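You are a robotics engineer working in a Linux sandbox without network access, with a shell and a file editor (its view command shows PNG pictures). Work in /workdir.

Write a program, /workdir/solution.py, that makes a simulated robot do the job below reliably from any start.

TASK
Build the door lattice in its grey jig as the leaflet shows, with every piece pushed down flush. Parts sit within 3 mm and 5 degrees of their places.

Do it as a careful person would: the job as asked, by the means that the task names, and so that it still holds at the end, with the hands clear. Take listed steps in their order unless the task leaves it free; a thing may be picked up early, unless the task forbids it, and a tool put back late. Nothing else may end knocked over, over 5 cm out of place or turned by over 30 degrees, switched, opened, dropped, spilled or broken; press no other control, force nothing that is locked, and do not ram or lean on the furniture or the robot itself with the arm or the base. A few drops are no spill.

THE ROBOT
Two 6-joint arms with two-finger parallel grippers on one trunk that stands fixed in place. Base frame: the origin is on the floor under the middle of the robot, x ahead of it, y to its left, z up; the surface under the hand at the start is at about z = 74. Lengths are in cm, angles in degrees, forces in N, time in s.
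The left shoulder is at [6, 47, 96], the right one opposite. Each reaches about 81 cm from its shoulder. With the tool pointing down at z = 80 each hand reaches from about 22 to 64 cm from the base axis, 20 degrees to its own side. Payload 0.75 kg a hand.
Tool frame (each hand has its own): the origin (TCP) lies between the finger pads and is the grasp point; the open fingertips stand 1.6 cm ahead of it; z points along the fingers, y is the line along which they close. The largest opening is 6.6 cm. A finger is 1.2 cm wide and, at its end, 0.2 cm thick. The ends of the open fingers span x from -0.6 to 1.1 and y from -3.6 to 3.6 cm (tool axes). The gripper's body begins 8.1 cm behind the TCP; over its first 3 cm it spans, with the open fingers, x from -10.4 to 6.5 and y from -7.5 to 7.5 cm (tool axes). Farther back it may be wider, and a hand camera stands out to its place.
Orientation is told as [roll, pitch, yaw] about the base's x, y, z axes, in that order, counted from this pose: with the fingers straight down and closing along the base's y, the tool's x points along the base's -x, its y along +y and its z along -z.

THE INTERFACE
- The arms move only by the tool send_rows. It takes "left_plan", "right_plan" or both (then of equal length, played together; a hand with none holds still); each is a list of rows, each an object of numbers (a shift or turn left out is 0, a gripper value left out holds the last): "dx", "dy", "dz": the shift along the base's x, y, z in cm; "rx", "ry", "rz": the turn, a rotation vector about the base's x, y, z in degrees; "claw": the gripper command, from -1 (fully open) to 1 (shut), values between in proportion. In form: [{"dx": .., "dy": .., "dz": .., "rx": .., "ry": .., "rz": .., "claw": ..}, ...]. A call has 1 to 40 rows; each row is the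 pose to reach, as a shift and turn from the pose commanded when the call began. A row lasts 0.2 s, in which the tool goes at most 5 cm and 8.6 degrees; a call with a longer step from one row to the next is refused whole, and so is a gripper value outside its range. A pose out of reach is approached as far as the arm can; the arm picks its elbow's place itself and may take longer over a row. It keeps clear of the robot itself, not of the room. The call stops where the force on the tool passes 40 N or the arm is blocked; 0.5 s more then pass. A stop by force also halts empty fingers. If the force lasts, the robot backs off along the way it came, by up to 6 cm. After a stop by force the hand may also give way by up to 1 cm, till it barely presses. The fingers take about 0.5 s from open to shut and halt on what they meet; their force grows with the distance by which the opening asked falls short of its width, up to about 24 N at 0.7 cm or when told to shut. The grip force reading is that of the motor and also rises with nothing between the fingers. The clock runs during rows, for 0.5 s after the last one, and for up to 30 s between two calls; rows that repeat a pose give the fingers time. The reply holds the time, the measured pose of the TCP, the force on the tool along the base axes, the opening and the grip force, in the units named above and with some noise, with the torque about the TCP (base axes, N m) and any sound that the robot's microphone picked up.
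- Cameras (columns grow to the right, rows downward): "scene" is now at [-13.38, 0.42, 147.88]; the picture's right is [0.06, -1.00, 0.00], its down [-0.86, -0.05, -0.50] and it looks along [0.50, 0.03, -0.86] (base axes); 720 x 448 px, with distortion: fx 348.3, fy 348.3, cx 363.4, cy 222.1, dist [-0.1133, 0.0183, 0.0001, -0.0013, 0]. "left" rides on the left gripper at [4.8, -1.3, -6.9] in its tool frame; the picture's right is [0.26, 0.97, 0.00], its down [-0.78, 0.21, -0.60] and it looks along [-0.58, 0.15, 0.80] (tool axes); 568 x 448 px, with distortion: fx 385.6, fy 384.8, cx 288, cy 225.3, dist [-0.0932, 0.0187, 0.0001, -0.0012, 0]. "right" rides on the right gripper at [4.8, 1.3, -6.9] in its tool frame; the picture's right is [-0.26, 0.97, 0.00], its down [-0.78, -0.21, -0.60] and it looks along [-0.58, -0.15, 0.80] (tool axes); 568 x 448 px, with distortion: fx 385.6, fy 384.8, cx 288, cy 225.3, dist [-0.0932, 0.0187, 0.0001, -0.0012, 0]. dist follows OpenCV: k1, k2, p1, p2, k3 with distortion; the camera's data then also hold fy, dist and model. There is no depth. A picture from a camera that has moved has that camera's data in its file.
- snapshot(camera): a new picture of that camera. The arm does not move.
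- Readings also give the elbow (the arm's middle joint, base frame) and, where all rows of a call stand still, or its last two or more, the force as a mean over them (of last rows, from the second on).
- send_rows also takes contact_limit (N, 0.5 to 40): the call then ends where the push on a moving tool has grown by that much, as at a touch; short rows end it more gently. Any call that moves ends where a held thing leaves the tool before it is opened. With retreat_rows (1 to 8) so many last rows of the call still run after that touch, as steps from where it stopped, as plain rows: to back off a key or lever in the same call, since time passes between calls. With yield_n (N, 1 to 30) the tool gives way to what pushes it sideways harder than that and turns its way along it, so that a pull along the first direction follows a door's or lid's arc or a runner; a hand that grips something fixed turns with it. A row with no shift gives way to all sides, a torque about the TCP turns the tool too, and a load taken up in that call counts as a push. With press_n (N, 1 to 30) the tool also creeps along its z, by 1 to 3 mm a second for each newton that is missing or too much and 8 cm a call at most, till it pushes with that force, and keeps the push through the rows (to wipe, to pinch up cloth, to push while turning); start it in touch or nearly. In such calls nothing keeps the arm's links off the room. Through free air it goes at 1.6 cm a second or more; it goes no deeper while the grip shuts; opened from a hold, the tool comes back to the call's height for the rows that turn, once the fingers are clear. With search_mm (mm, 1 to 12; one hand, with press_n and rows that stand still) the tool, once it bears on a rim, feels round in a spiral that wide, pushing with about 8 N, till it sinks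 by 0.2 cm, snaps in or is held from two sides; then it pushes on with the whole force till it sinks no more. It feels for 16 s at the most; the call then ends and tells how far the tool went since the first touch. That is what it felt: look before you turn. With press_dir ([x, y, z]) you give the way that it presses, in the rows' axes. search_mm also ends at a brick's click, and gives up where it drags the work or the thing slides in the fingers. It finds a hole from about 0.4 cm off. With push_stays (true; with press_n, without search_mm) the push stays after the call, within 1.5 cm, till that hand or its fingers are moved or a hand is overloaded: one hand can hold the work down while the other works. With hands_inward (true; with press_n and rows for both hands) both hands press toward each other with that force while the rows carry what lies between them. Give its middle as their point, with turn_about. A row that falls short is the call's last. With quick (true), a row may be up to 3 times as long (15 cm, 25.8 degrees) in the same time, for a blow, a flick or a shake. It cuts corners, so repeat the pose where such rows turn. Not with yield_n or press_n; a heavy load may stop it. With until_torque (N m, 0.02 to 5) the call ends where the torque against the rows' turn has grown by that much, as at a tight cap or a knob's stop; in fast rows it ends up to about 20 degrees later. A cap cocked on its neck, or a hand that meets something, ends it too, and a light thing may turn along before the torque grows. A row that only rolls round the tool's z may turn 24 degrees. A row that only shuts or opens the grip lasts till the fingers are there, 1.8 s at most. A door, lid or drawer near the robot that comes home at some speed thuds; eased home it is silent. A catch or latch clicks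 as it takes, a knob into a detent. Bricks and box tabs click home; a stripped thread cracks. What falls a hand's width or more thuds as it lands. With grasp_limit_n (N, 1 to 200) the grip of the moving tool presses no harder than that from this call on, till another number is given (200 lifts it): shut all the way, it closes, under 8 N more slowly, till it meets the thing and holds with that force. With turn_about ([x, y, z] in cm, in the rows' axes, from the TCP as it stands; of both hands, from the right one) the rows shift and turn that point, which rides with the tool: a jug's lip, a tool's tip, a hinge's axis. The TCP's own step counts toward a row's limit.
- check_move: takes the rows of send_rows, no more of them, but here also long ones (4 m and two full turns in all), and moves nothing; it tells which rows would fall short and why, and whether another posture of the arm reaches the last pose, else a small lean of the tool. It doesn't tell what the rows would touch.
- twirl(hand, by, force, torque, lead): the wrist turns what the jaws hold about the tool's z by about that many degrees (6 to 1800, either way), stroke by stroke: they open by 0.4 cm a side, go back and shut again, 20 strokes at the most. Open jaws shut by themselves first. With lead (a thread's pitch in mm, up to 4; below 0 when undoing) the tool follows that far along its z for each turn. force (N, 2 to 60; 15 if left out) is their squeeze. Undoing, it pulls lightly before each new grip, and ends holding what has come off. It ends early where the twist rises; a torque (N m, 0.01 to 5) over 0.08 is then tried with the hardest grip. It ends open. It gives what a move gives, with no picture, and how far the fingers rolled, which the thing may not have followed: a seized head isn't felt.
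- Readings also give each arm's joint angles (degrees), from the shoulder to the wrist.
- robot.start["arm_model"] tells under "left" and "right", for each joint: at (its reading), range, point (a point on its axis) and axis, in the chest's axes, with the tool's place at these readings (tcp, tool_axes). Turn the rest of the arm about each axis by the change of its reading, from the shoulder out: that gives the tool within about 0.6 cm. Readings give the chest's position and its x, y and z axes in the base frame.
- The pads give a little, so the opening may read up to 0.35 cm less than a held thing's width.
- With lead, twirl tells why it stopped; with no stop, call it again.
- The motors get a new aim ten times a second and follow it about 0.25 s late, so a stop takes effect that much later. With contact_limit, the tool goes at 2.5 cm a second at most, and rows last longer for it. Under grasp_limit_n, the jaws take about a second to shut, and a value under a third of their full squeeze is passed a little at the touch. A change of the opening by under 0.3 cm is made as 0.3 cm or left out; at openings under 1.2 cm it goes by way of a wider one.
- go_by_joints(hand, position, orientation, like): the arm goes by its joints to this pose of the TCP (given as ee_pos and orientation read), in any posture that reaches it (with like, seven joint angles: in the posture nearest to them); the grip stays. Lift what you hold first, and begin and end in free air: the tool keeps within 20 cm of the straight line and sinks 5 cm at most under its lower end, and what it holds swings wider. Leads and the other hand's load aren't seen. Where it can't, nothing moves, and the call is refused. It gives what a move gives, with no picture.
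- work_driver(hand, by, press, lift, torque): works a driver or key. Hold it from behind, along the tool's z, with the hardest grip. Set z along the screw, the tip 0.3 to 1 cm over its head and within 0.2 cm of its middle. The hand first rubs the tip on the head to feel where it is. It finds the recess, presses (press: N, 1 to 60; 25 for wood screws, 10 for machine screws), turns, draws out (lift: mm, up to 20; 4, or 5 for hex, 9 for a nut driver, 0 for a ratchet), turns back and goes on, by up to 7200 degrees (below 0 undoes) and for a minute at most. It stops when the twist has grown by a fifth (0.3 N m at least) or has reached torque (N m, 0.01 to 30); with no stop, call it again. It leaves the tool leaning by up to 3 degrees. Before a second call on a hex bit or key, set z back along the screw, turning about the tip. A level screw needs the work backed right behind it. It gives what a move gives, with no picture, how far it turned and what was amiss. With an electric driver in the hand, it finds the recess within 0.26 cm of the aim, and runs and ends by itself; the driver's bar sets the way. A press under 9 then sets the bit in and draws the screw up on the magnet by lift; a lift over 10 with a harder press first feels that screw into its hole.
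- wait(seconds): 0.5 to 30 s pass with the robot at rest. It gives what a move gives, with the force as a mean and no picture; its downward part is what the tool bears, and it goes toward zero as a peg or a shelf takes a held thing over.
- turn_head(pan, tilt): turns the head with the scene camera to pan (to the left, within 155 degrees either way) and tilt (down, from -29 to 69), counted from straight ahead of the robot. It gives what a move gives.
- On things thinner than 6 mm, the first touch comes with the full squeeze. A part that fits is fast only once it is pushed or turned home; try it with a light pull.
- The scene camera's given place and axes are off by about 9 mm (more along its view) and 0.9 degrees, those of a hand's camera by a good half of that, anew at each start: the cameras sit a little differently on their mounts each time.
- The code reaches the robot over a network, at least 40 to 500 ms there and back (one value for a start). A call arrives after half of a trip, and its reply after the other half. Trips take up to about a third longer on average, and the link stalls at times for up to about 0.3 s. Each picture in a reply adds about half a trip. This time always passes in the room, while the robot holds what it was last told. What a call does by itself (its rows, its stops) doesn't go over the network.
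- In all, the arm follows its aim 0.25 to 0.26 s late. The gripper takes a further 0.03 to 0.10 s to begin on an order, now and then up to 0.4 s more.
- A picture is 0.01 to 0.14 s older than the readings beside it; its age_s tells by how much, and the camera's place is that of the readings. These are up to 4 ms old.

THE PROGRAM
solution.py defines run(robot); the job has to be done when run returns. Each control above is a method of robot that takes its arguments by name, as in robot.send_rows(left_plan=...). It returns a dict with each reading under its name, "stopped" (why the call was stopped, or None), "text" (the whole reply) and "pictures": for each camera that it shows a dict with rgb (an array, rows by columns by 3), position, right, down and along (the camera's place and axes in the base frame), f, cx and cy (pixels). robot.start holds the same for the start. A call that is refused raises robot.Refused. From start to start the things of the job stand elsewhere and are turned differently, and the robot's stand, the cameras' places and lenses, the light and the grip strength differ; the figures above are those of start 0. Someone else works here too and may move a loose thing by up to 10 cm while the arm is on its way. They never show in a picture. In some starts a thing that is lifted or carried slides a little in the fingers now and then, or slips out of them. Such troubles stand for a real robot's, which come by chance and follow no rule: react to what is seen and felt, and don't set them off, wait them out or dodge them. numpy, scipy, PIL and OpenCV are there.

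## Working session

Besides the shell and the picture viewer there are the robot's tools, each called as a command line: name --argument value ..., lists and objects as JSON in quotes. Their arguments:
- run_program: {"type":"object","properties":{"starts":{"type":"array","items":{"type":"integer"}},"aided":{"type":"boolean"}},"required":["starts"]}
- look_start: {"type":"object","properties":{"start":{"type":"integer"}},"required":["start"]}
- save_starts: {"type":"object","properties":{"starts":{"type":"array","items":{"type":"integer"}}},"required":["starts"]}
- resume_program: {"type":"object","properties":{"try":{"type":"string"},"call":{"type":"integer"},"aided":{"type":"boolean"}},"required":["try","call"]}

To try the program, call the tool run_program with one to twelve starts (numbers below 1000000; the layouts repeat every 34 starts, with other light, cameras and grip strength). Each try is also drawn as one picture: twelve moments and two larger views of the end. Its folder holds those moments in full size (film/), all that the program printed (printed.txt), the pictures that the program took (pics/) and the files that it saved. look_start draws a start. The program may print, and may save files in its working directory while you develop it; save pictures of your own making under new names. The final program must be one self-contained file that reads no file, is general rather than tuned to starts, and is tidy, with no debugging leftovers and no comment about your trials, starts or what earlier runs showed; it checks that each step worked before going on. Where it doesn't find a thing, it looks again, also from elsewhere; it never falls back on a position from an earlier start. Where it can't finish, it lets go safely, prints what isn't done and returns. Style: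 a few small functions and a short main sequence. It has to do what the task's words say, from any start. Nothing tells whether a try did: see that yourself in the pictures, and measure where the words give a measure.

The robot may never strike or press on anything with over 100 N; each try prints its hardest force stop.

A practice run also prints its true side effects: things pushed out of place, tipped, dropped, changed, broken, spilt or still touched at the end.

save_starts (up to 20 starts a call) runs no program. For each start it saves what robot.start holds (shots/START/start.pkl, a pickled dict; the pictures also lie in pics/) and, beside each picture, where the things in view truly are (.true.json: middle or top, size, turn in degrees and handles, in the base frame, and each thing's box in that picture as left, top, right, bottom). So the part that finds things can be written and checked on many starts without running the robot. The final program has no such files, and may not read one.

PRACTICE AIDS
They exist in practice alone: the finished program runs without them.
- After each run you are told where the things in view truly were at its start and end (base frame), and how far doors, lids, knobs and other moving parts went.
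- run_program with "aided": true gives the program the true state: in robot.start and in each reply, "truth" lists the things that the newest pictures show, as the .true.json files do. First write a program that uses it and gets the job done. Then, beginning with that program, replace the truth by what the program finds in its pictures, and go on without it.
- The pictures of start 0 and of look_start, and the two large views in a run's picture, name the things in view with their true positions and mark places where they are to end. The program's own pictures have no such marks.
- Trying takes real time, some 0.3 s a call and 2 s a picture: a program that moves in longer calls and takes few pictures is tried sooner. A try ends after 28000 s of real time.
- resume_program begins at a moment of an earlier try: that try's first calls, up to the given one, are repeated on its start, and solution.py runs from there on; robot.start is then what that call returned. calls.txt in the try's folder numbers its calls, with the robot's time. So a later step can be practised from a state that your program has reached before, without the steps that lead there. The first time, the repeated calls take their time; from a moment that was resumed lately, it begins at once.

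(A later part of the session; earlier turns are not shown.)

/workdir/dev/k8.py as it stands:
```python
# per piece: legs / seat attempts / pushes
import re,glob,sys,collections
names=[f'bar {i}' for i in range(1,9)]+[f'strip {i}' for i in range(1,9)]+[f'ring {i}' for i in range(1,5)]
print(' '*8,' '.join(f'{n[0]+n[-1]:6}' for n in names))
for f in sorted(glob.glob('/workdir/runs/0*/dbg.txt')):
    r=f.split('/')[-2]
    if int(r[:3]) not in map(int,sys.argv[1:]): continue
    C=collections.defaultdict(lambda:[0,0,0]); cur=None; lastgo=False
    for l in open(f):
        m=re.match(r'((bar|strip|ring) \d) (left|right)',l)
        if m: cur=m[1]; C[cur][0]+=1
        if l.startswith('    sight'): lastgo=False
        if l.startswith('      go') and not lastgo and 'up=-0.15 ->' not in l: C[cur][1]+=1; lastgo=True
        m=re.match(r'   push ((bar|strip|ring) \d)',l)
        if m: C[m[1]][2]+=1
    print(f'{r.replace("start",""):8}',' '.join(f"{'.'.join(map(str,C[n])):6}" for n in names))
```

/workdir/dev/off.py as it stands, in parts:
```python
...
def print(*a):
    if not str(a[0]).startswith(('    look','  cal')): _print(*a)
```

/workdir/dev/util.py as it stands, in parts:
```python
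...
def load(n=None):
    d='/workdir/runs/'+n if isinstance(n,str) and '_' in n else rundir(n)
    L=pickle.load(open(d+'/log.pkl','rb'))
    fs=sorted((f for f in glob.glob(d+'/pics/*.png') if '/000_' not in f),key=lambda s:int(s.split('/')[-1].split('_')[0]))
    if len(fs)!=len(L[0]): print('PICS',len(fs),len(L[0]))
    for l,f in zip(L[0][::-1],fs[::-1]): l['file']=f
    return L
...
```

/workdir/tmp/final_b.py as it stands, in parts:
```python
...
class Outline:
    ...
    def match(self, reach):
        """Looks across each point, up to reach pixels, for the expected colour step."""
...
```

```bash
cd /workdir && cat dev/util.py; cat > dev/t16.py <<'E'
exec(open('/workdir/dev/util.py').read())
import glob
for d in sorted(glob.glob('/workdir/runs/05[012]*')+glob.glob('/workdir/runs/04[5-9]*')):
    r=d.split('/')[-1]
    try: L=load(r)
    except Exception as e: print(r,'-'); continue
    out=[]
    for s in ('left','right'):
        q=np.array([m['r'][s+'_joint angles'] for m in L[1] if s+'_joint angles' in m['r']])
        v=np.sort(q[:,1])[::-1]
        out.append((s[0],L[3]['arm_model'][s]['range'][1],v[[0,2,10,30]] if len(v)>31 else v[:1]))
    print(r,*out)
E
python3 dev/t16.py
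```

```text
import glob,pickle,sys,time
for f in sorted(glob.glob('/workdir/src/[1-8]*.py')): exec(compile(open(f).read(),f,'exec'))
sys.path.insert(0,'/workdir/dev')
from mont import mont, plot
np.set_printoptions(precision=2,suppress=True,linewidth=220)
def rundir(n=None):
    return sorted(glob.glob('/workdir/runs/*_*'),key=lambda s:int(s.split('/')[-1].split('_')[0]))[-1] if n in (None,'-') else glob.glob(f'/workdir/runs/{int(n):03d}_*')[0]
def overlay(view,things,wanted=None,scale=2,flip=True,reach=2,text='',dots=True):
    o=Outline(view,things,wanted,4).match(reach); im=cv2.resize(view.rgb[:,:,::-1],None,fx=scale,fy=scale,interpolation=cv2.INTER_CUBIC)
    for p,h,w in zip(o.uv if dots else [],o.hits(),o.weight):
        cv2.circle(im,tuple(np.round(((p+.5)*scale-.5)*8).astype(int)),8,(255,0,0) if w==0 else (0,200,0) if h else (0,0,255),-1,cv2.LINE_AA,3)
    im=np.ascontiguousarray(im[::-1,::-1]) if flip else im
    cv2.putText(im,text,(5,25),0,0.7,(0,255,255),2); return im
def unflat(L):
    out=[]
    for d,at in L:
        s=Shape.__new__(Shape); vars(s).update(d); out.append((s,at))
    return out
def load(n=None):
    d='/workdir/runs/'+n if isinstance(n,str) and '_' in n else rundir(n)
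    L=pickle.load(open(d+'/log.pkl','rb'))
    fs=sorted((f for f in glob.glob(d+'/pics/*.png') if '/000_' not in f),key=lambda s:int(s.split('/')[-1].split('_')[0]))
    if len(fs)!=len(L[0]): print('PICS',len(fs),len(L[0]))
    for l,f in zip(L[0][::-1],fs[::-1]): l['file']=f
    return L
def picture(l):
    return l['pic'] if 'rgb' in l['pic'] else dict(l['pic'],rgb=cv2.imread(l['file'])[:,:,::-1].copy())
def seen_views(LOG,S):
    vs=[]
    for w in S['views']:
        v=View(picture(LOG[w['i']])); v.at=w['at']; v.shades=unflat(w['shades']); vs.append(v)
    return vs,unflat(S['things'])
def keep(*a): pass
PICS 22 21Traceback (most recent call last):
  File "/workdir/dev/t16.py", line 10, in <module>
    v=np.sort(q[:,1])[::-1]
              ~^^^^^
IndexError: too many indices for array: array is 1-dimensional, but 2 were indexed
```

```bash
cd /workdir && cat dev/hook.py
```

```text
import pickle, time, base64, zlib
LOG, MOV, KEEP, SEEN, POINTS = [], [], {}, [], {}
say, DBG = print, []
def print(*a): DBG.append(' '.join(map(str, a)))
class Spy:
    n = 0
    def __init__(s, robot): s.robot, s.start, s.Refused = robot, robot.start, robot.Refused
    def __getattr__(s, name):
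        def call(**kw):
            r = getattr(s.robot, name)(**kw); Spy.n += 1
            if name == 'snapshot': pic = r['pictures'][kw['camera']]; LOG.append(dict(cam=kw['camera'], pic={k: v for k, v in pic.items() if k != 'rgb'}, n=Spy.n, key=pic['rgb'][::40, ::40].tobytes()))
            else: MOV.append(dict(name=name, n=Spy.n, r={k: v for k, v in r.items() if k.endswith(('pos', 'force', 'width', 'clock'))}))
            if r.get('stopped'): print('   STOP', Spy.n, r['stopped'])
            t = r.get('text', '')
            for line in t.split('\n'):
                if line.strip() and not line.strip().startswith(('left_', 'right_', 'left joints', 'right joints', 'stopped in', 'stops so far', 'clock', 'chest', 'head')) and name != 'snapshot': print('   SAYS', Spy.n, line[:200])
            return r
        return call
np.set_printoptions(precision=2, suppress=True, linewidth=220)
def flat(things): return [(vars(s), at) for s, at in things]
def keep(name, views, things):
    print('      #', len(SEEN), 'call', Spy.n)
    SEEN.append(dict(name=name, n=Spy.n, things=flat(things), views=[dict(i=[k for k, l in enumerate(LOG) if l['key'] == v.rgb[::40, ::40].tobytes()][-1], at=v.at, shades=flat(v.shades)) for v in views]))
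def checkpoint(name, bench, grip=None):
    while name in POINTS: name += '+'
    POINTS[name] = pickle.dumps(dict(n=Spy.n, grip=grip and dict(piece=bench.pieces.index(grip.piece), arm=bench.arms.index(grip.arm), hold=vars(grip.hold), goal=grip.goal, held=grip.held), arms=[{k: v for k, v in vars(a).items() if k != 'robot'} for a in bench.arms],
                                     pieces=[dict(at=p.at, lost=p.lost) for p in bench.pieces]))
    print('POINT', name, Spy.n)
def restore(robot):
    if STATE is None: return None
    S = pickle.loads(zlib.decompress(base64.b64decode(min(STATE, key=lambda s: norm(np.r_[robot.start['left_ee_pos'], robot.start['right_ee_pos']] - s[0]))[1]))); Spy.n = S['n']
    b = Bench.__new__(Bench); b.robot = robot; b.arms = []; b.pieces = []
    for d in S['arms']:
        a = Arm.__new__(Arm); a.strain = np.zeros(6); a.stopped = False; a.posture = list(robot.start[d['side'] + '_joint angles']); vars(a).update(d); a.robot = robot; b.arms.append(a)
    b.pieces = kit()
    for p, d in zip(b.pieces, S['pieces']): p.at = d['at']; p.lost = d.get('lost', False)
    if S.get('grip'):
        d = S['grip']; h = Hold.__new__(Hold); vars(h).update(d['hold'])
        b.grip = Grip(b, b.pieces[d['piece']], Leg(0, b.arms[d['arm']], h, np.eye(4), d['goal'])); b.grip.held = d['held']
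    return b
job = run
def run(robot):
    try: main(Spy(robot))
    except Exception:
        import traceback; print('CRASH', traceback.format_exc()); say(DBG[-1][-900:])
    finally: open('dbg.txt', 'w').write('\n'.join(DBG)); pickle.dump((LOG, MOV, KEEP, robot.start, SEEN, POINTS), open('log.pkl', 'wb'))
```

```bash
cd /workdir && cat > dev/t16.py <<'E'
exec(open('/workdir/dev/util.py').read())
import glob
for d in sorted(glob.glob('/workdir/runs/05[0124]*')+glob.glob('/workdir/runs/04[0-9]*')):
    r=d.split('/')[-1]
    try: L=pickle.load(open(d+'/log.pkl','rb'))
    except Exception as e: print(r,'-'); continue
    out=[]
    for s in ('left','right'):
        # shoulder angle needs the orientation, which was not logged: use the range only
        out.append((s[0],L[3]['arm_model'][s]['range'][1], L[3][s+'_joint angles'][1]))
    print(r,*out)
E
python3 dev/t16.py | awk '{$1="";print}' | sed 's/), [-0-9.]*)//g' | head -8; python3 - <<'E'
import pickle
L=pickle.load(open('/workdir/runs/054_start73/log.pkl','rb'))
print(L[3]['arm_model']['right'])
print(L[1][-5])
E
ls runs/054_start73; tail -30 runs/054_start73/calls.txt | cut -c1-300
```

```text
 ('l', [-104.0, 70.0], 24.1) ('r', [-104.0, 70.0], 7.5)
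 ('l', [-104.0, 70.0], 23.9) ('r', [-104.0, 70.0], 5.5)
 ('l', [-104.0, 70.0], 22.4) ('r', [-104.0, 70.0], 11.7)
 ('l', [-104.0, 70.0], 24.9) ('r', [-104.0, 70.0], 3.8)
 ('l', [-104.0, 70.0], 13.0) ('r', [-104.0, 70.0], 9.8)
 ('l', [-104.0, 70.0], 23.7) ('r', [-104.0, 70.0], 9.4)
 ('l', [-104.0, 70.0], 18.2) ('r', [-104.0, 70.0], 14.0)
 ('l', [-104.0, 70.0], 19.2) ('r', [-104.0, 70.0], 8.5)
{'at': [38.69, -0.41, 0.0, 90.12, 0.02, 91.46, 38.46], 'range': [[-175.0, 175.0], [-104.0, 70.0], [0.0, 0.0], [2.0, 178.0], [-175.0, 175.0], [-105.0, 126.0], [-175.0, 175.0]], 'point': [[6.0, -47.0, -4.8], [6.0, -47.0, 0.0], [6.0, -47.0, 0.0], [10.48, -43.41, 30.04], [26.09, -30.91, 30.15], [33.89, -24.66, 30.2], [33.72, -24.79, 19.72]], 'axis': [[0.0, 0.0, 1.0], [-0.6252, 0.7805, 0.0], [0.0, 0.0, 0.0], [-0.6252, 0.7805, 0.0], [0.7805, 0.6252, 0.0051], [-0.6252, 0.7805, 0.0004], [-0.0161, -0.0124, -0.9998]], 'slides': [False, False, False, False, False, False, False], 'tcp': [33.58, -24.91, 10.23], 'tool_axes': [[-0.9999, -0.0031, 0.0153], [-0.0033, 0.9999, -0.0123], [-0.0153, -0.0124, -0.9998]]}
{'name': 'send_rows', 'n': 68, 'r': {'clock': 117.6, 'left_ee_pos': [36.7, 33.42, 96.1], 'left_wrist_force': [0.7, 1.0, -0.4], 'left_grip_width': 6.6, 'left_finger_force': 0.1, 'right_ee_pos': [77.42, -52.14, 78.96], 'right_wrist_force': [-37.1, 1.8, 10.6], 'right_grip_width': 6.6, 'right_finger_force': 0.1}}
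calls.txt
dbg.txt
film
film.png
log.pkl
pics
printed.txt
solution.py
43 64.5 s snapshot
44 67.1 s send_rows
45 72.8 s send_rows
46 73.6 s send_rows
47 75.8 s send_rows
48 77.0 s send_rows
49 78.2 s send_rows
50 79.4 s send_rows
51 81.2 s send_rows
52 83.4 s send_rows
53 85.8 s send_rows
54 89.0 s send_rows
55 93.2 s send_rows
56 95.2 s send_rows
57 96.0 s go_by_joints
58 97.2 s send_rows
59 99.8 s send_rows
60 101.4 s send_rows
61 103.6 s send_rows
62 106.6 s send_rows
63 107.6 s send_rows
64 108.6 s send_rows
65 110.8 s send_rows
66 112.6 s send_rows
67 114.8 s send_rows
68 117.6 s send_rows
69 118.6 s send_rows
70 119.8 s send_rows
71 124.4 s send_rows
72 125.6 s send_rows
```

```bash
cd /workdir && python3 dev/k3.py 052_start106 'ring 3'; python3 dev/k3.py 052_start73 'ring 3'; python3 dev/k8.py 52; grep -n "ring 3" runs/052_start106/dbg.txt | head -20 | cut -c1-220
```

```text
== 052_start106 ring 3
 M129 0.0(-0.1,-35.2,-0.97 y0 p1 r1) k0.87 k0.9 M130 0.98(18.8,-33.7,-1.29 y12 p-0 r-0)
right (0, 0, 0, 90, 34) ->0.,-6.6 c3.4: M131 1.0(18.9,-33.7,-1.30 y12 p0 r-0) g0.0 T: is not in the fingers M132 0.0(19.8,-35.1,0.47 y-79 p-1 r-5) k0.89 k0.89 M133 1.0(23.7,-39.5,-1.28 y13 p0 r0) T:no hand reaches ring 3 M134 1.0(23.7,-39.5,-1.30 y12 p-0 r-0) T:no hand reaches ring 3 M135 1.0(23.7,-39.5,-1.28 y13 p0 r0) T:no hand reaches ring 3 M136 0.99(10.2,0.0,-0.09 y90 p0 r-0) M137 1.0(3.3,0.0,-0.09 y90 p-0 r-1) M138 1.0(-3.3,0.0,-0.08 y90 p0 r-2) M139 0.99(-10.2,0.0,-0.08 y90 p0 r4) M140 1.0(0.0,10.2,-0.08 y0 
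== 052_start73 ring 3
 M190 0.0(0.2,-35.1,-0.82 y5 p-4 r-1) k0.72 k0.87 M191 0.99(21.7,-36.6,-1.35 y23 p-0 r0)
right (0, 0.0, -1.3, 90, 34) ->0.,-6.6 c8.7: M192 0.99(21.9,-36.4,-1.34 y23 p0 r0) g0.0 T: is not in the fingers M193 1.0(21.7,-36.6,-1.35 y-67 p-0 r-0)
right (0, 0.0, 1.3, -90, 34) ->0.,-6.6 c8.7: M194 0.99(21.8,-36.4,-1.34 y-67 p-0 r0) !!STOP 1923 stopped in row 7 (right hand): the force on the tool passed its limit at 40 N (the readings are from T: right arm was stopped M195 1.0(21.7,-36.6,-1.33 y113 p0 r0)
right (0, 0.0, 1.3, -90, 34) ->0.,-6.6 c9.0: M196 0.99(21.8,-36.5,-1.33 y113 p0 r0) g0.0 T: is not in the fingers M197 1.0(21.7,-36.6,-1.32 y113 p0 r0)
right (0, 0.0, -1.3, 90, 34) ->0.,-6.6 c8.9: M198 1.0(21.8,-36.4,-1.33 y113 p0 r0) g0.0 T: is not in the fingers M199 1.0(10.2,-0.0,-0.14 y90 p0 r-0) M200 1.0(3.3,-0.0,-0.09 y90 p-0 r-3) M201 1.0(-3.3,0.0,-0.10 y90 p-0 r-1) M202 0.99(-10.2,0.0,-0.07 y90 p0 r6) M203 0.99(0.1,10.2,-0.10 y-0 p-0 r2) M204 0.99(0.0,3.3,-0.08 y-0 p-0 r-0) M205 1.0(0.0,-3.3,-0.07 y0 p-0 r1) M206 1.0(0.0,-10.2,-0.06 y-0 p-0 r-1) M207 1.0(6.6,6.6,-0.12 y45 p0 r-1) M208 1.0(6.6,-6.6,-0.08 y-45 p0 r0) M209 1.0(-6.6,6.6,-0.11 y135 p-0 r0) M210
right (0, 0, 0, 90, 41) ->-20.,0. c9.4: M218 0.99(21.9,-36.5,-1.35 y-67 p-0 r-0) g4.9 S219 0.96(-20.4,0.3,3.35 y46 p-0 r1)
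right (0, 0, 0, 90, 10) ->0.,-6.6 c1.0: M220 0.99(-20.0,0.0,-1.30 y45 p0 r0) g4.9 S221 0.79(-0.1,-6.9,2.59 y-45 p0 r-0) S222 0.88(0.0,-6.6,0.49 y-45 p0 r-0) M223 1.0(0.0,-6.7,-0.10 y-45 p0 r0)
         b1     b2     b3     b4     b5     b6     b7     b8     s1     s2     s3     s4     s5     s6     s7     s8     r1     r2     r3     r4    
052_103  2.1.0  2.1.0  1.1.0  1.1.0  2.3.5  1.2.1  2.2.2  2.2.1  1.1.3  1.2.2  2.2.2  1.1.1  2.1.1  1.1.4  1.1.1  1.1.3  1.1.0  1.1.0  1.1.0  1.1.0 
052_106  2.1.0  2.1.0  1.1.0  1.1.0  3.4.14 1.2.1  2.2.2  2.2.1  1.2.4  1.2.1  2.1.1  1.1.3  2.1.1  1.1.1  1.1.1  1.1.1  1.1.0  1.1.1  1.0.0  0.0.0 
052_109  4.3.0  2.1.0  1.1.0  1.1.0  4.3.10 1.2.1  2.2.0  2.2.1  1.2.2  2.6.1  2.1.1  3.3.1  2.1.1  1.1.1  1.1.3  3.7.1  1.1.0  1.1.0  1.1.0  1.1.0 
052_112  3.2.0  2.1.0  1.1.0  1.1.0  1.2.4  1.2.1  2.2.1  2.2.1  1.1.3  1.1.3  2.1.1  1.1.1  2.1.1  1.1.2  1.1.1  1.1.1  1.1.0  1.1.0  2.4.0  1.1.0 
052_113  2.1.0  2.1.0  1.1.0  1.1.0  2.2.5  1.2.1  2.2.1  2.2.1  2.1.1  1.1.2  2.1.1  1.1.1  2.1.1  1.1.2  1.1.1  1.1.1  1.1.0  1.1.0  2.4.0  1.1.0 
052_115  2.1.0  2.1.0  1.1.0  1.1.0  1.2.3  1.2.1  2.2.2  3.2.1  1.1.3  2.4.1  2.1.1  1.1.1  2.1.1  1.1.2  1.1.3  1.1.1  1.1.0  1.1.0  1.1.0  1.1.0 
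052_120  2.1.0  2.1.0  1.1.0  1.1.0  1.2.6  1.2.1  2.2.1  2.2.1  1.1.1  2.2.2  2.1.3  1.1.1  2.1.2  1.1.1  1.1.1  1.1.1  1.1.0  1.1.1  2.1.0  1.1.0 
052_121  2.1.0  2.1.0  1.1.0  1.1.0  1.3.4  2.4.1  2.2.1  2.2.1  1.1.1  1.3.1  3.2.3  1.1.2  2.1.1  1.1.1  1.2.1  2.4.1  1.1.0  1.1.0  1.1.0  1.1.0 
052_73   3.1.0  3.2.0  1.1.0  1.1.0  3.4.17 1.2.2  2.2.2  3.2.1  1.1.4  3.7.2  3.5.4  1.1.1  2.1.1  1.1.1  1.1.1  1.1.1  1.1.0  1.1.0  6.1.0  1.1.0 
052_83   2.1.0  2.1.0  1.1.0  1.1.0  1.2.5  1.2.1  2.2.1  2.2.1  1.1.1  1.2.4  2.1.1  1.2.2  2.1.4  1.1.4  1.1.1  1.1.1  1.1.0  1.1.0  3.1.0  1.1.0 
1070:    measure ring 3 0.0 [-0.12 -0.24 -0.07  0.9  -1.03  0.03] [ -0.12 -35.24  -0.97   0.9   -1.03   0.03]
1074:    seek ring 3 0.0 -35.0 0.87 [ 19.17 -33.51  -1.08   3.59   6.35   9.5 ]
1077:    seek ring 3 19.2 -33.5 0.9 [ 19.1  -33.58  -1.07   2.6    4.35  12.8 ]
1078:    measure ring 3 0.98 [-0.27 -0.07 -0.24 -3.15 -4.   -0.58] [ 18.83 -33.7   -1.29  -0.11   0.02  12.23]
1080:ring 3 right (0, 0, 0, 90, 34) [ 0.  -6.6 -0.1] 3.4
1082:    measure ring 3 1.0 [ 0.03 -0.01 -0.    0.02 -0.18 -0.01] [ 18.86 -33.7   -1.3   -0.07  -0.15  12.21]
1086:ring 3: ring 3 is not in the fingers
1089:    measure ring 3 0.0 [ 1.62  0.6   1.37 -5.18  1.16 -1.48] [ 19.78 -35.12   0.47  -3.57   4.51 -79.33]
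1093:    seek ring 3 18.9 -33.7 0.89 [ 24.13 -39.35  -1.15   4.84   3.67   3.64]
1096:    seek ring 3 24.1 -39.3 0.89 [ 24.05 -39.32  -1.05   3.84   3.58  12.31]
1097:    measure ring 3 1.0 [-0.35 -0.06 -0.24 -4.13 -3.28  0.22] [ 23.7  -39.45  -1.28   0.09  -0.14  12.54]
1099:ring 3: no hand reaches ring 3
1102:    measure ring 3 1.0 [-0.01 -0.   -0.4  -0.01  0.02 -0.14] [ 23.68 -39.45  -1.3   -0.01   0.02  12.4 ]
1104:ring 3: no hand reaches ring 3
1107:    measure ring 3 1.0 [ 0.    0.   -0.38  0.17 -0.17  0.2 ] [ 23.69 -39.45  -1.28   0.18  -0.15  12.59]
1109:ring 3: no hand reaches ring 3
1150:    measure ring 3 1.0 [ 0.   -0.   -0.41  0.17  0.01 -0.03] [ 23.69 -39.45  -1.31   0.17   0.03  12.56]
1152:ring 3: no hand reaches ring 3
1155:    measure ring 3 1.0 [-0.01  0.01 -0.39  0.32 -0.14 -0.17] [ 23.68 -39.45  -1.29   0.34  -0.11  12.39]
1157:ring 3: no hand reaches ring 3
```

```bash
cd /workdir && python3 - <<'E'
import re,glob,numpy as np
np.set_printoptions(precision=1,suppress=True,linewidth=200)
for f in sorted(glob.glob('/workdir/runs/0[45]*/dbg.txt')):
    first={}; allp={}
    for l in open(f):
        m=re.match(r'    measure (ring \d) ([\d.]+) .*\[([^\]]*)\]$',l.rstrip())
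        if m and float(m[2])>0.7:
            v=np.array(m[3].split(),float)
            if v[2]<-1 and v[0]>-15 and max(abs(v[:2]))>14:
                allp.setdefault(m[1],[])
                if not allp[m[1]] or np.hypot(*(v[:2]-allp[m[1]][-1]))>1: allp[m[1]].append(v[:2])
    if allp: print(f.split('/')[-2],' | '.join('>'.join(f'{p[0]:.0f},{p[1]:.0f}' for p in v) for v in allp.values()))
E
```

```text
041_start36 -3,-38 | 6,-35 | 15,-38
041_start38 -11,-36 | 5,-38 | 19,-34
041_start40 -3,-35 | -13,-39 | 6,-35 | 20,-28
041_start41 -12,-39 | -3,-39 | 6,-35 | 17,-29
041_start50 -5,-36 | 5,-36 | 16,-31
041_start51 -3,-38 | -14,-37 | 6,-35 | 15,-38
041_start52 -3,-37 | 3,-41 | -15,-37 | 22,-36
041_start53 -3,-36 | 6,-35 | 17,-39
042_start68 4,-35 | 4,-35>-6,-37 | 17,-34
042_start69 -4,-37 | 6,-35 | 15,-35
042_start70 -3,-38 | 6,-35 | 15,-38
042_start71 -2,-37 | 6,-35 | 21,-36
042_start72 -11,-36 | 5,-38 | 19,-34
042_start73 0,-36 | -10,-38 | 0,-36>22,-37 | 0,-36
042_start74 -3,-35 | -13,-39 | 6,-35 | 20,-28
042_start75 -12,-39 | -3,-39 | 6,-35 | 17,-29
042_start76 -5,-39 | 5,-40 | 20,-31
042_start77 -8,-36 | 4,-37 | 17,-38
043_start78 -4,-37 | 6,-38 | 20,-36
043_start79 -6,-36 | 4,-39 | 20,-31
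043_start80 -13,-38 | -2,-40 | 14,-34
043_start81 -5,-36 | 5,-38 | 16,-34
043_start82 -6,-36 | 4,-38 | 19,-37
043_start83 -8,-37 | 3,-37 | 20,-38
043_start84 -5,-37 | 5,-36 | 16,-31
043_start85 -14,-37 | -3,-38 | 6,-35 | 15,-38
043_start86 -3,-37 | 6,-35 | 22,-36
043_start87 -3,-36 | 6,-35 | 17,-39
051_start104 -3,-38 | 6,-35 | 15,-38
051_start108 -3,-35 | -13,-39 | 6,-35 | 20,-28
051_start112 -4,-37 | 5,-38 | 20,-36
051_start118 -5,-36 | 5,-36 | 16,-31
051_start75 -12,-39 | -3,-39 | 6,-35 | 17,-29
051_start77 -8,-36 | 4,-37 | 17,-38
052_start103 -4,-37 | 6,-35 | 15,-35
052_start106 -11,-36 | 5,-38 | 19,-34>24,-39
052_start109 -12,-39 | -3,-39 | 6,-35 | 17,-29
052_start112 -4,-37 | 6,-38 | 20,-36
052_start113 -6,-36 | 4,-39 | 20,-31
052_start115 -5,-36 | 5,-38 | 16,-34
052_start120 -3,-37 | 6,-35 | 22,-36 | -15,-37
052_start121 -3,-36 | 6,-35 | 17,-39
052_start73 0,-36 | -10,-38 | 22,-37
052_start83 -8,-37 | 3,-37 | 20,-38
```

```bash
cd /workdir && sed -i 's/o\[:520\]/o[:int(sys.argv[4]) if len(sys.argv)>4 else 520]/' dev/k3.py; for s in 106 73 109; do python3 dev/k3.py 052_start$s 'bar 5' 30 1100; done
```

```text
== 052_start106 bar 5
left (0, 0, 0, 180, 20) ->0.,10.2 c2.1: M16 0.93(-0.5,31.6,-1.01 y-0 p-0 r0) g1.12 S17 0.79(-0.2,10.2,2.89 y-180 p-0 r-1) S18 0.78(0.1,10.1,1.28 y-180 p0 r0) M19 0.81(-0.0,10.2,0.99 y-0 p-0 r0) P M20 0.89(-0.0,10.5,0.93 y-0 p-0 r-13)
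left (0, 1.5, 0.0, 180, 20) ->0.,10.2 c2.3: M21 0.94(-0.0,10.5,0.93 y-0 p-0 r-13) g1.29 S22 0.66(0.0,10.2,1.08 y180 p0 r0) M23 0.88(0.0,10.3,0.94 y180 p0 r-2) P M24 0.88(0.0,10.3,0.94 y180 p0 r-2) P M25 0.83(-0.1,10.2,1.07 y-0 p3 r2) P M26 0.82(0.0,10.2,1.05 y0 p-2 r4) P M27 0.93(-0.0,10.2,0.37 y-0 p2 r1) P M28 0.94(0.0,10.2,0.34 y0 p1 r1) P M29 0.94(-0.0,10.2,0.34 y-0 p1 r1) P M30 0.94(-0.0,10.2,0.29 y-0 p1 r1) P M31 0.96(0.0,10.2,0.25 y-0 p1 r2) P M32 0.96(0.0,10.2,0.24 y-0 p1 r2) M33 1.0(10.2,0.0,-0.10 y90 p0 r0) M34 1.0(3.3,0.0,-0.11 y90 p0 r-0) M35 1.0(-3.3,0.0,-0.12 y90 p0 r0) M36 0.99(-10.2,0.0,-0.10 y90 p-0 r4)
left (0, 5.2, 0.0, 180, 10) ->0.,10.2 c2.3: M37 1.0(0.0,10.2,0.24 y-0 p1 r2) g1.12 S38 0.66(-0.0,10.1,0.29 y-180 p-1 r0) M39 0.96(-0.0,10.2,0.26 y-0 p1 r2) P M40 0.96(-0.0,10.2,0.25 y-0 p1 r1) P M41 0.87(-0.0,10.2,0.38 y0 p-2 r-0) P M42 0.93(-0.1,10.2,0.28 y-0 p2 r1) P M43 1.0(-0.0,10.3,-0.02 y-0 p0 r2)
== 052_start73 bar 5
left (0, 5.2, 0.0, 180, 10) ->0.,10.2 c2.1: M23 0.93(-0.5,31.6,-1.01 y0 p0 r0) g1.12 S24 0.88(-0.2,9.9,3.04 y180 p0 r-1) S25 0.88(0.0,10.2,1.21 y-180 p-0 r-0) M26 0.88(-0.0,10.2,1.15 y0 p1 r-1) P M27 0.83(-0.0,10.3,1.08 y-0 p1 r-7) P M28 0.85(0.1,10.3,0.94 y-0 p-2 r-7) P M29 0.85(-0.1,10.2,1.48 y0 p7 r-3)
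left (0, 1.5, 0.0, 180, 20) ->0.,10.2 c2.3: M30 0.75(-0.2,10.4,1.45 y2 p7 r-3) g1.12 S31 0.78(0.1,10.2,1.06 y180 p-1 r-1) M32 0.83(0.0,10.2,0.87 y180 p1 r-1) P M33 0.82(0.0,10.2,1.03 y-0 p2 r0) P M34 0.84(0.1,10.2,0.77 y-0 p-3 r0) P M35 0.99(0.0,10.2,0.18 y0 p-1 r-1) P M36 1.0(0.0,10.2,0.16 y0 p-0 r-0) P M37 1.0(0.0,10.2,0.16 y0 p-0 r-1) P M38 1.0(0.0,10.2,0.15 y0 p-0 r-1) P M39 1.0(0.0,10.2,0.16 y0 p-0 r-0) P M40 1.0(0.0,10.2,0.15 y0 p-0 r-1) M41 0.99(10.2,0.0,-0.06 y90 p0 r-2) M42 1.0(3.3,0.0,-0.11 y90 p0 r-0) M43 0.99(-3.3,-0.0,-0.11 y90 p0 r0) M44 0.97(-10.2,-0.0,-0.08 y90 p0 r6)
left (0, 6.7, 0.0, 180, 10) ->0.,10.2 c2.5: M45 1.0(0.0,10.3,0.15 y-0 p-0 r-1) g1.12 S46 0.93(0.0,10.2,0.17 y-180 p0 r-0) M47 1.0(0.0,10.2,0.13 y-0 p-0 r-0) P M48 1.0(0.0,10.3,0.13 y-0 p-0 r-0) P M49 0.99(-0.0,10.3,0.18 y-0 p1 r0) P M50 1.0(-0.0,10.3,0.11 y-0 p-1 r0) P M51 1.0(-0.0,10.3,0.11 y-0 p-1 r0) P M52 0.99(-0.0,10.3,0.04 y-0 p0 r0) P M53 1.0(-0.0,10.3,-0.01 y-0 p-0 r1)
== 052_start109 bar 5
left (0, 0, 0, 180, 20) ->0.,10.2 c2.0: M20 0.92(-0.5,31.6,-1.01 y-0 p0 r0) g1.12 S21 0.88(-0.4,10.2,2.27 y180 p1 r-1) S22 0.69(0.0,10.2,1.17 y180 p-0 r0) M23 0.77(0.0,10.3,0.97 y-0 p0 r1) P M24 0.83(-0.0,10.4,0.84 y-0 p-0 r-11)
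left (0, 0, 0, 0, 20) ->0.,10.2 c2.1: M25 0.96(0.0,10.4,0.84 y-0 p-0 r-11) g1.36 T: is not in the fingers M26 0.9(-0.1,10.4,0.85 y-0 p-0 r-11)
left (0, 1.5, 0.0, 180, 20) ->0.,10.2 c2.2: M27 0.95(-0.0,10.4,0.83 y-0 p-0 r-11) g1.29 S28 0.54(-0.7,10.2,1.19 y180 p0 r0) S29 0.48(0.2,10.2,2.14 y180 p0 r-1) !!STOP 425 stopped in row 6 (left hand): the held thing left the tool; the commanded pose is now the measured on T:e left arm was stopped M30 0.54(10.2,0.0,0.30 y90 p2 r2) M31 0.56(3.3,0.0,0.26 y90 p2 r6) M32 0.55(-3.3,0.1,0.36 y90 p2 r4) M33 0.71(-10.3,0.2,0.58 y90 p2 r3) M34 0.69(10.1,0.5,0.39 y90 p2 r3) M35 0.69(10.1,0.5,0.39 y90 p2 r3) M36 0.67(10.1,0.5,0.40 y90 p2 r3) k0.99 M37 0.69(10.1,0.5,0.39 y90 p2 r3) M38 0.65(10.1,0.5,0.39 y90 p2 r3) g0.85 S39 0.75(10.1,0.1,2.02 y-89 p2 r3) M40 0.9(10.2,0.1,0.01 y90 p-0 r2) M41 0.93(3.3,0.0,-0.06 y90 p-0 r1) M42 0.94(-3.2,0.0,-0.09 y90 p-0 r-1) M43 0.89(-10.2,-0.0,-0.09 y90 p0 r2) M44 0.0(-4.1,8.6,-1.86 y169 p3 r1) k0.78 M45 0.94(0.0,10.4,0.86 y0 p-0 r-10)
left (0, 5.2, 0.0, 180, 10) ->0.,10.2 c2.2: M46 0.95(0.0,10.4,0.86 y-0 p0 r-10) g1.33 S47 0.48(0.0,10.2,1.34 y180 p1 r-0) M48 0.88(-0.1,10.3,0.89 y-0 p0 r2) P M49 0.9(-0.0,10.2,0.84 y0 p0 r1) P M50 0.87(0.1,10.2,1.06 y0 p-5 r-1) P M51 0.85(0.1,10.2,0.77 y-0 p-0 r2) P M52 0.99(-0.0,10.3,0.10 y-0 p0 r0) P M53 1.0(-0.0,10.3,0.09 y-0 p-0 r0) P M54 0.99(-0.0,10.3,0.08 y-0 p0 r0) P M55 1.0(-0.0,10.3,0.07 y-0 p0 r0) P M56 0.99(-0.0,10.3,0.06 y-0 p0 r0) P M57 1.0(-0.0,10.3,0.04 y-0 p-0 r0)
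```

```bash
cd /workdir && python3 dev/k3.py 052_start73 'strip 2' 30 700;  python3 dev/k3.py 052_start73 'strip 3' 30 700; python3 dev/k3.py 052_start109 'strip 2' 30 700; python3 dev/k3.py 052_start109 'strip 8' 30 700; python3 dev/k3.py 052_start121 'strip 8' 30 700;  python3 dev/k3.py 052_start115 'strip 2' 30 700; python3 dev/k3.py 052_start112 'ring 3' 30 700; python3 dev/k3.py 052_start113 'ring 3' 30 700
```

```text
== 052_start73 strip 2
right (0, 2.2, -0.4, -90, 25) ->6.6,-6.6 c12.6: M91 0.96(-7.7,-21.2,-1.00 y-0 p0 r-0) TH0.98 0.05 0.01 0.01 g3.79 S93 0.81(6.5,-6.6,2.53 y136 p-0 r0) S94 0.93(6.7,-6.5,1.10 y135 p-0 r0) S95 0.92(6.7,-6.5,1.15 y135 p-0 r0) S96 0.92(6.7,-6.5,1.15 y135 p-0 r-0) S97 0.99(-20.1,0.3,3.06 y91 p-0 r-6)
right (0, 2.2, -0.4, -90, 25) ->6.6,-6.6 c12.7: M98 0.99(-20.1,0.0,-1.30 y91 p0 r-0) TH0.96 -0.06 0.02 -0.02 g3.79 S100 0.72(6.7,-6.9,2.71 y135 p-0 r-1) S101 0.54(6.1,-6.7,1.87 y137 p-1 r15) S102 0.84(6.9,-6.4,2.69 y135 p0 r7) S103 0.93(-19.9,0.1,3.03 y91 p0 r-1)
right (0, 2.2, -0.4, -90, 30) ->6.6,-6.6 c12.7: M104 0.98(-20.1,0.1,-1.30 y95 p0 r-0) TH0.99 -0.03 -0.01 -0.02 g3.79 S106 0.84(6.6,-6.9,2.32 y135 p0 r-0) S107 0.91(6.8,-6.5,1.02 y135 p-0 r3) S108 0.88(6.7,-6.5,1.14 y135 p-0 r-1) S109 0.91(6.7,-6.5,1.20 y135 p-0 r-2) M110 1.0(6.6,-6.7,1.05 y-45 p-4 r4) P M111 0.99(6.6,-6.6,0.06 y-45 p3 r1) P M112 1.0(6.6,-6.6,-0.13 y-45 p-0 r0) M113 0.99(10.2,-0.0,-0.07 y90 p0 r-1) M114 1.0(3.3,0.0,-0.08 y90 p0 r-3) M115 1.0(-3.3,-0.0,-0.13 y90 p-0 r1) M116 0.98(-10.2,-0.0,-0.08 y90 p0 r6) M117 1.0(0.0,10.2,-0.09 y0 p-0 r2) M118 0.89(0.0,3.3,0.03 y0 p1 r1) M119 0.91(0.1,-3.3,0.01 y0 p-1 r1) M120 1.0(0.0,-10.2,-0.10 y-0 p-0 r-0) M121 0.98(6.6,6.6,-0.01 y45 p-1
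== 052_start73 strip 3
right (0, 1.0, 0.0, 0, 0) ->-20.,0. c5.5: M126 0.95(-7.7,-24.8,-1.00 y0 p-0 r-0) g0.42 S127 0.92(-20.3,-0.3,2.77 y90 p-0 r1)
left (0, 1.0, 0.0, 180, 10) ->-6.6,6.6 c1.4: M128 1.0(-20.1,-0.1,-1.30 y90 p-0 r-0) g0.42 S129 0.81(-6.4,6.3,3.09 y135 p0 r-0) S130 0.74(-6.4,6.4,1.15 y135 p-5 r-0) S131 0.74(-6.6,6.6,0.97 y135 p8 r-0) !!SAYS 1397 left hand out of reach, approached as far as the arm can: row 3 (row 3: joint 2 at its end (1 is at  T:e left arm was stopped M132 0.98(-6.6,6.6,0.66 y134 p11 r2) P M133 0.99(-6.6,6.6,0.64 y134 p11 r3) P M134 1.0(-6.5,6.6,0.62 y134 p11 r3) P M135 0.97(-6.5,6.6,0.57 y133 p11 r7)
left (0, 1.0, 0.0, 180, 20) ->-6.6,6.6 c1.6: M136 0.69(-6.5,6.7,0.57 y133 p11 r7) g0.41 S137 0.71(-6.4,6.5,0.73 y135 p10 r0) S138 0.85(-6.6,6.6,1.55 y135 p-5 r-0) S139 0.79(-6.5,6.6,1.20 y135 p-0 r-0) M140 0.99(-6.5,6.6,1.20 y135 p-0 r-2) M141 0.99(10.2,-0.0,-0.15 y90 p-0 r-1) M142 1.0(3.3,0.0,-0.10 y90 p-0 r-3) M143 1.0(-3.3,-0.0,-0.08 y90 p-0 r0) M144 0.99(-10.2,0.0,-0.09 y90 p0 r7) M145 0.99(0.0,10.2,-0.12 y0 p-0 r1) M146 0.97(0.0,3.3,-0.09 y0 p-0 r0) M147 0.99(0.0,-3.3,-0.08 y0 p-0 r1) M148 1.0(0.0,-10.2,-0.02 y-0 p0 r-1) M149 0.98(6.6,6.6,-0.03 y45 p-1 r-0) M150 0.97(6.6,-6.6,-0.01 y-45 p0 r0) P M151 1.0(-6.6,6.6,-0.12 y135 p0 r-0)
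== 052_start109 strip 2
right (0, 2.2, -0.4, -90, 25) ->6.6,-6.6 c12.9: M83 0.96(-7.7,-21.2,-1.00 y0 p-0 r-0) TH0.98 -0.12 0. -0.08 g3.77 S85 0.87(6.7,-6.1,2.20 y136 p0 r1) S86 0.93(6.8,-6.5,1.02 y135 p0 r-0) S87 0.94(6.8,-6.5,1.15 y135 p-0 r-1) S88 0.95(6.8,-6.5,0.75 y135 p-0 r-1) S89 0.91(-20.4,0.3,2.79 y90 p0 r-1)
right (0, 2.2, -0.4, -90, 30) ->6.6,-6.6 c12.8: M90 0.99(-19.8,0.1,-1.30 y90 p0 r-0) TH0.96 0.07 -0.02 0.08 g3.77 S92 0.89(6.8,-6.6,2.29 y135 p0 r1) S93 0.95(6.7,-6.5,1.09 y135 p-0 r-0) S94 0.95(6.7,-6.5,1.14 y135 p-0 r-3) S95 0.95(6.7,-6.5,1.16 y135 p-0 r-0) M96 1.0(6.6,-6.6,1.25 y135 p0 r-3) P M97 1.0(6.5,-6.6,-0.06 y-45 p0 r2)
== 052_start109 strip 8
right (0, 0.0, 0.0, 0, 0) ->-6.6,-6.6 c1.3: M148 0.94(4.3,-28.4,-1.00 y-0 p0 r-0) g0.44 S149 0.69(-7.0,-6.4,2.74 y-45 p0 r-0) S150 0.87(-6.5,-6.8,1.16 y-45 p-0 r0) S151 0.86(-6.4,-6.8,1.06 y-46 p-1 r-0) S152 0.81(-6.5,-6.8,1.15 y-46 p0 r-0) S153 0.83(-20.2,-0.1,3.08 y45 p7 r-1)
right (0, 0.0, 0.0, 180, 0) ->-6.6,-6.6 c1.1: M154 0.99(-19.9,0.1,-1.30 y45 p-0 r0) g0.41 S155 0.64(-6.6,-6.7,2.71 y135 p-1 r0) S156 0.79(-6.5,-6.7,1.36 y135 p-0 r-0) S157 0.75(-6.5,-6.7,1.22 y135 p1 r-1) S158 0.78(-6.4,-6.8,1.02 y135 p2 r0) S159 0.74(-20.5,-0.3,3.17 y-135 p-5 r-1)
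right (0, 0.0, 0.0, 0, 10) ->-6.6,-6.6 c1.4: M160 0.99(-20.1,-0.0,-1.30 y-135 p-0 r-0) g0.44 S161 0.62(-6.6,-6.8,3.13 y-45 p1 r-0) S162 0.82(-6.7,-6.5,1.07 y-45 p2 r-0) M163 0.97(-6.5,-6.5,1.18 y-45 p1 r1) P M164 1.0(-6.6,-6.6,-0.08 y-44 p0 r1) M165 0.99(10.2,0.0,-0.07 y90 p-0 r-2) M166 1.0(3.3,-0.0,-0.07 y90 p-0 r-3) M167 1.0(-3.3,0.0,-0.06 y90 p0 r-3) M168 0.99(-10.3,0.0,-0.06 y90 p0 r2) M169 0.99(0.0,10.2,-0.06 y0 p-0 r1) M170 1.0(0.0,3.4,-0.06 y-0 p0 r2) M171 0.99(0.0,-3.3,-0.06 y-0 p0 r1) M172 1.0(0.0,-10.2,-0.07 y0 p0 r-1) M173 1.0(6.6,6.6,-0.05 y45 p0 r-0) M174 1.0(6.6,-6.6,-0.03 y-45 p-0 r2) M175 0.99(-6.6,6.6,-0.07 y135 p0 r-1) M176 1.0(-6.6,-6.6,-0.09 y-135 p0 r0) M177 0.62(6.6,6.6
== 052_start121 strip 8
right (0, 0.0, 0.0, 0, 0) ->-6.6,-6.6 c1.4: M107 0.94(4.3,-28.4,-1.00 y-0 p-0 r0) g0.45 S108 0.67(-6.8,-6.5,2.73 y-45 p-1 r-1) S109 0.84(-6.5,-6.7,1.35 y-45 p-0 r-1) S110 0.83(-6.6,-6.7,1.34 y-45 p-0 r0) M111 0.96(-6.7,-6.6,1.36 y-45 p-1 r2)
right (0, 0.0, 0.0, 180, 0) ->-6.6,-6.6 c1.8: M112 0.97(-6.7,-6.5,1.36 y-45 p-0 r2) g0.45 S113 0.87(-6.5,-6.7,1.50 y135 p-0 r-0) S114 0.9(-6.5,-6.6,1.12 y135 p2 r-0) M115 0.96(-6.6,-6.5,1.19 y-45 p-1 r2) P M116 1.0(-6.6,-6.5,-0.08 y-45 p0 r1)
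== 052_start115 strip 2
right (0, 2.2, -0.4, -90, 30) ->6.6,-6.6 c13.0: M60 0.95(-7.7,-21.2,-1.00 y-0 p0 r-0) TH0.97 0.02 0.02 0.02 g3.78 S62 0.95(6.4,-6.8,2.54 y135 p-0 r-1) S63 0.87(6.8,-6.6,1.02 y135 p-0 r-0) S64 0.86(6.8,-6.7,1.07 y135 p-0 r-1) S65 0.87(6.8,-6.7,1.17 y135 p-0 r-5) S66 0.82(-20.3,0.0,3.00 y135 p0 r-3)
right (0, 2.2, -0.4, -90, 25) ->6.6,-6.6 c12.8: M67 0.99(-19.8,0.1,-1.30 y135 p-0 r-0) TH0.99 0. -0.05 -0.02 g3.78 S69 0.88(6.7,-6.9,2.67 y135 p0 r-1) S70 0.85(6.6,-6.6,1.23 y135 p0 r0) M71 1.0(6.6,-6.6,1.17 y-45 p-1 r2) P M72 1.0(6.6,-6.6,-0.09 y-45 p-0 r3)
== 052_start112 ring 3
 M111 0.0(-0.1,-35.1,-0.86 y-1 p3 r2) k0.85 k0.9 M112 1.0(20.2,-36.2,-1.32 y-24 p-0 r-0)
right (0, 0.0, 1.3, -90, 38) ->0.,-6.6 c10.6: M113 1.0(20.3,-36.2,-1.32 y-24 p0 r0) g4.88 S114 0.97(0.1,-6.4,2.88 y136 p-0 r-1) S115 0.98(-0.0,-6.6,1.57 y135 p-0 r-0) S116 0.98(-0.0,-6.6,1.56 y135 p-0 r-0) S117 0.96(0.0,-6.5,1.60 y135 p0 r-0) S118 0.97(-20.1,0.0,2.86 y90 p0 r-0)
right (0, 0, 0, 90, 10) ->0.,-6.6 c1.3: M119 0.99(-20.0,-0.1,-1.29 y90 p0 r-0) g4.9 S120 0.77(0.2,-7.0,2.62 y-45 p-0 r-0) S121 0.79(-0.0,-6.6,0.87 y-45 p0 r-0) M122 1.0(-0.0,-6.7,-0.08 y46 p0 r-1)
== 052_start113 ring 3
 M112 0.0(0.2,-35.2,-0.81 y3 p1 r1) k0.58 k0.89 M113 0.98(20.1,-31.4,-1.34 y25 p-0 r-0)
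right (0, 0.0, -1.3, 90, 38) ->0.,-6.6 c6.5: M114 0.97(20.1,-31.4,-1.34 y25 p-0 r-0) g4.89 S115 0.97(-0.1,-6.5,2.82 y-45 p0 r-1) S116 0.98(-0.0,-6.6,1.38 y-45 p0 r0) S117 0.99(0.1,-6.7,1.42 y-45 p0 r0) S118 0.99(0.0,-6.6,1.40 y-45 p-0 r1) S119 0.97(-20.1,0.0,2.77 y-89 p0 r0)
right (0, 0, 0, -90, 20) ->0.,-6.6 c1.7: M120 0.99(-20.0,0.2,-1.30 y-90 p-0 r0) g4.89 S121 0.8(-0.1,-6.9,2.49 y135 p-0 r-0) S122 0.81(0.0,-6.6,0.85 y135 p-0 r0) M123 1.0(0.0,-6.6,-0.11 y45 p0 r-0)
```

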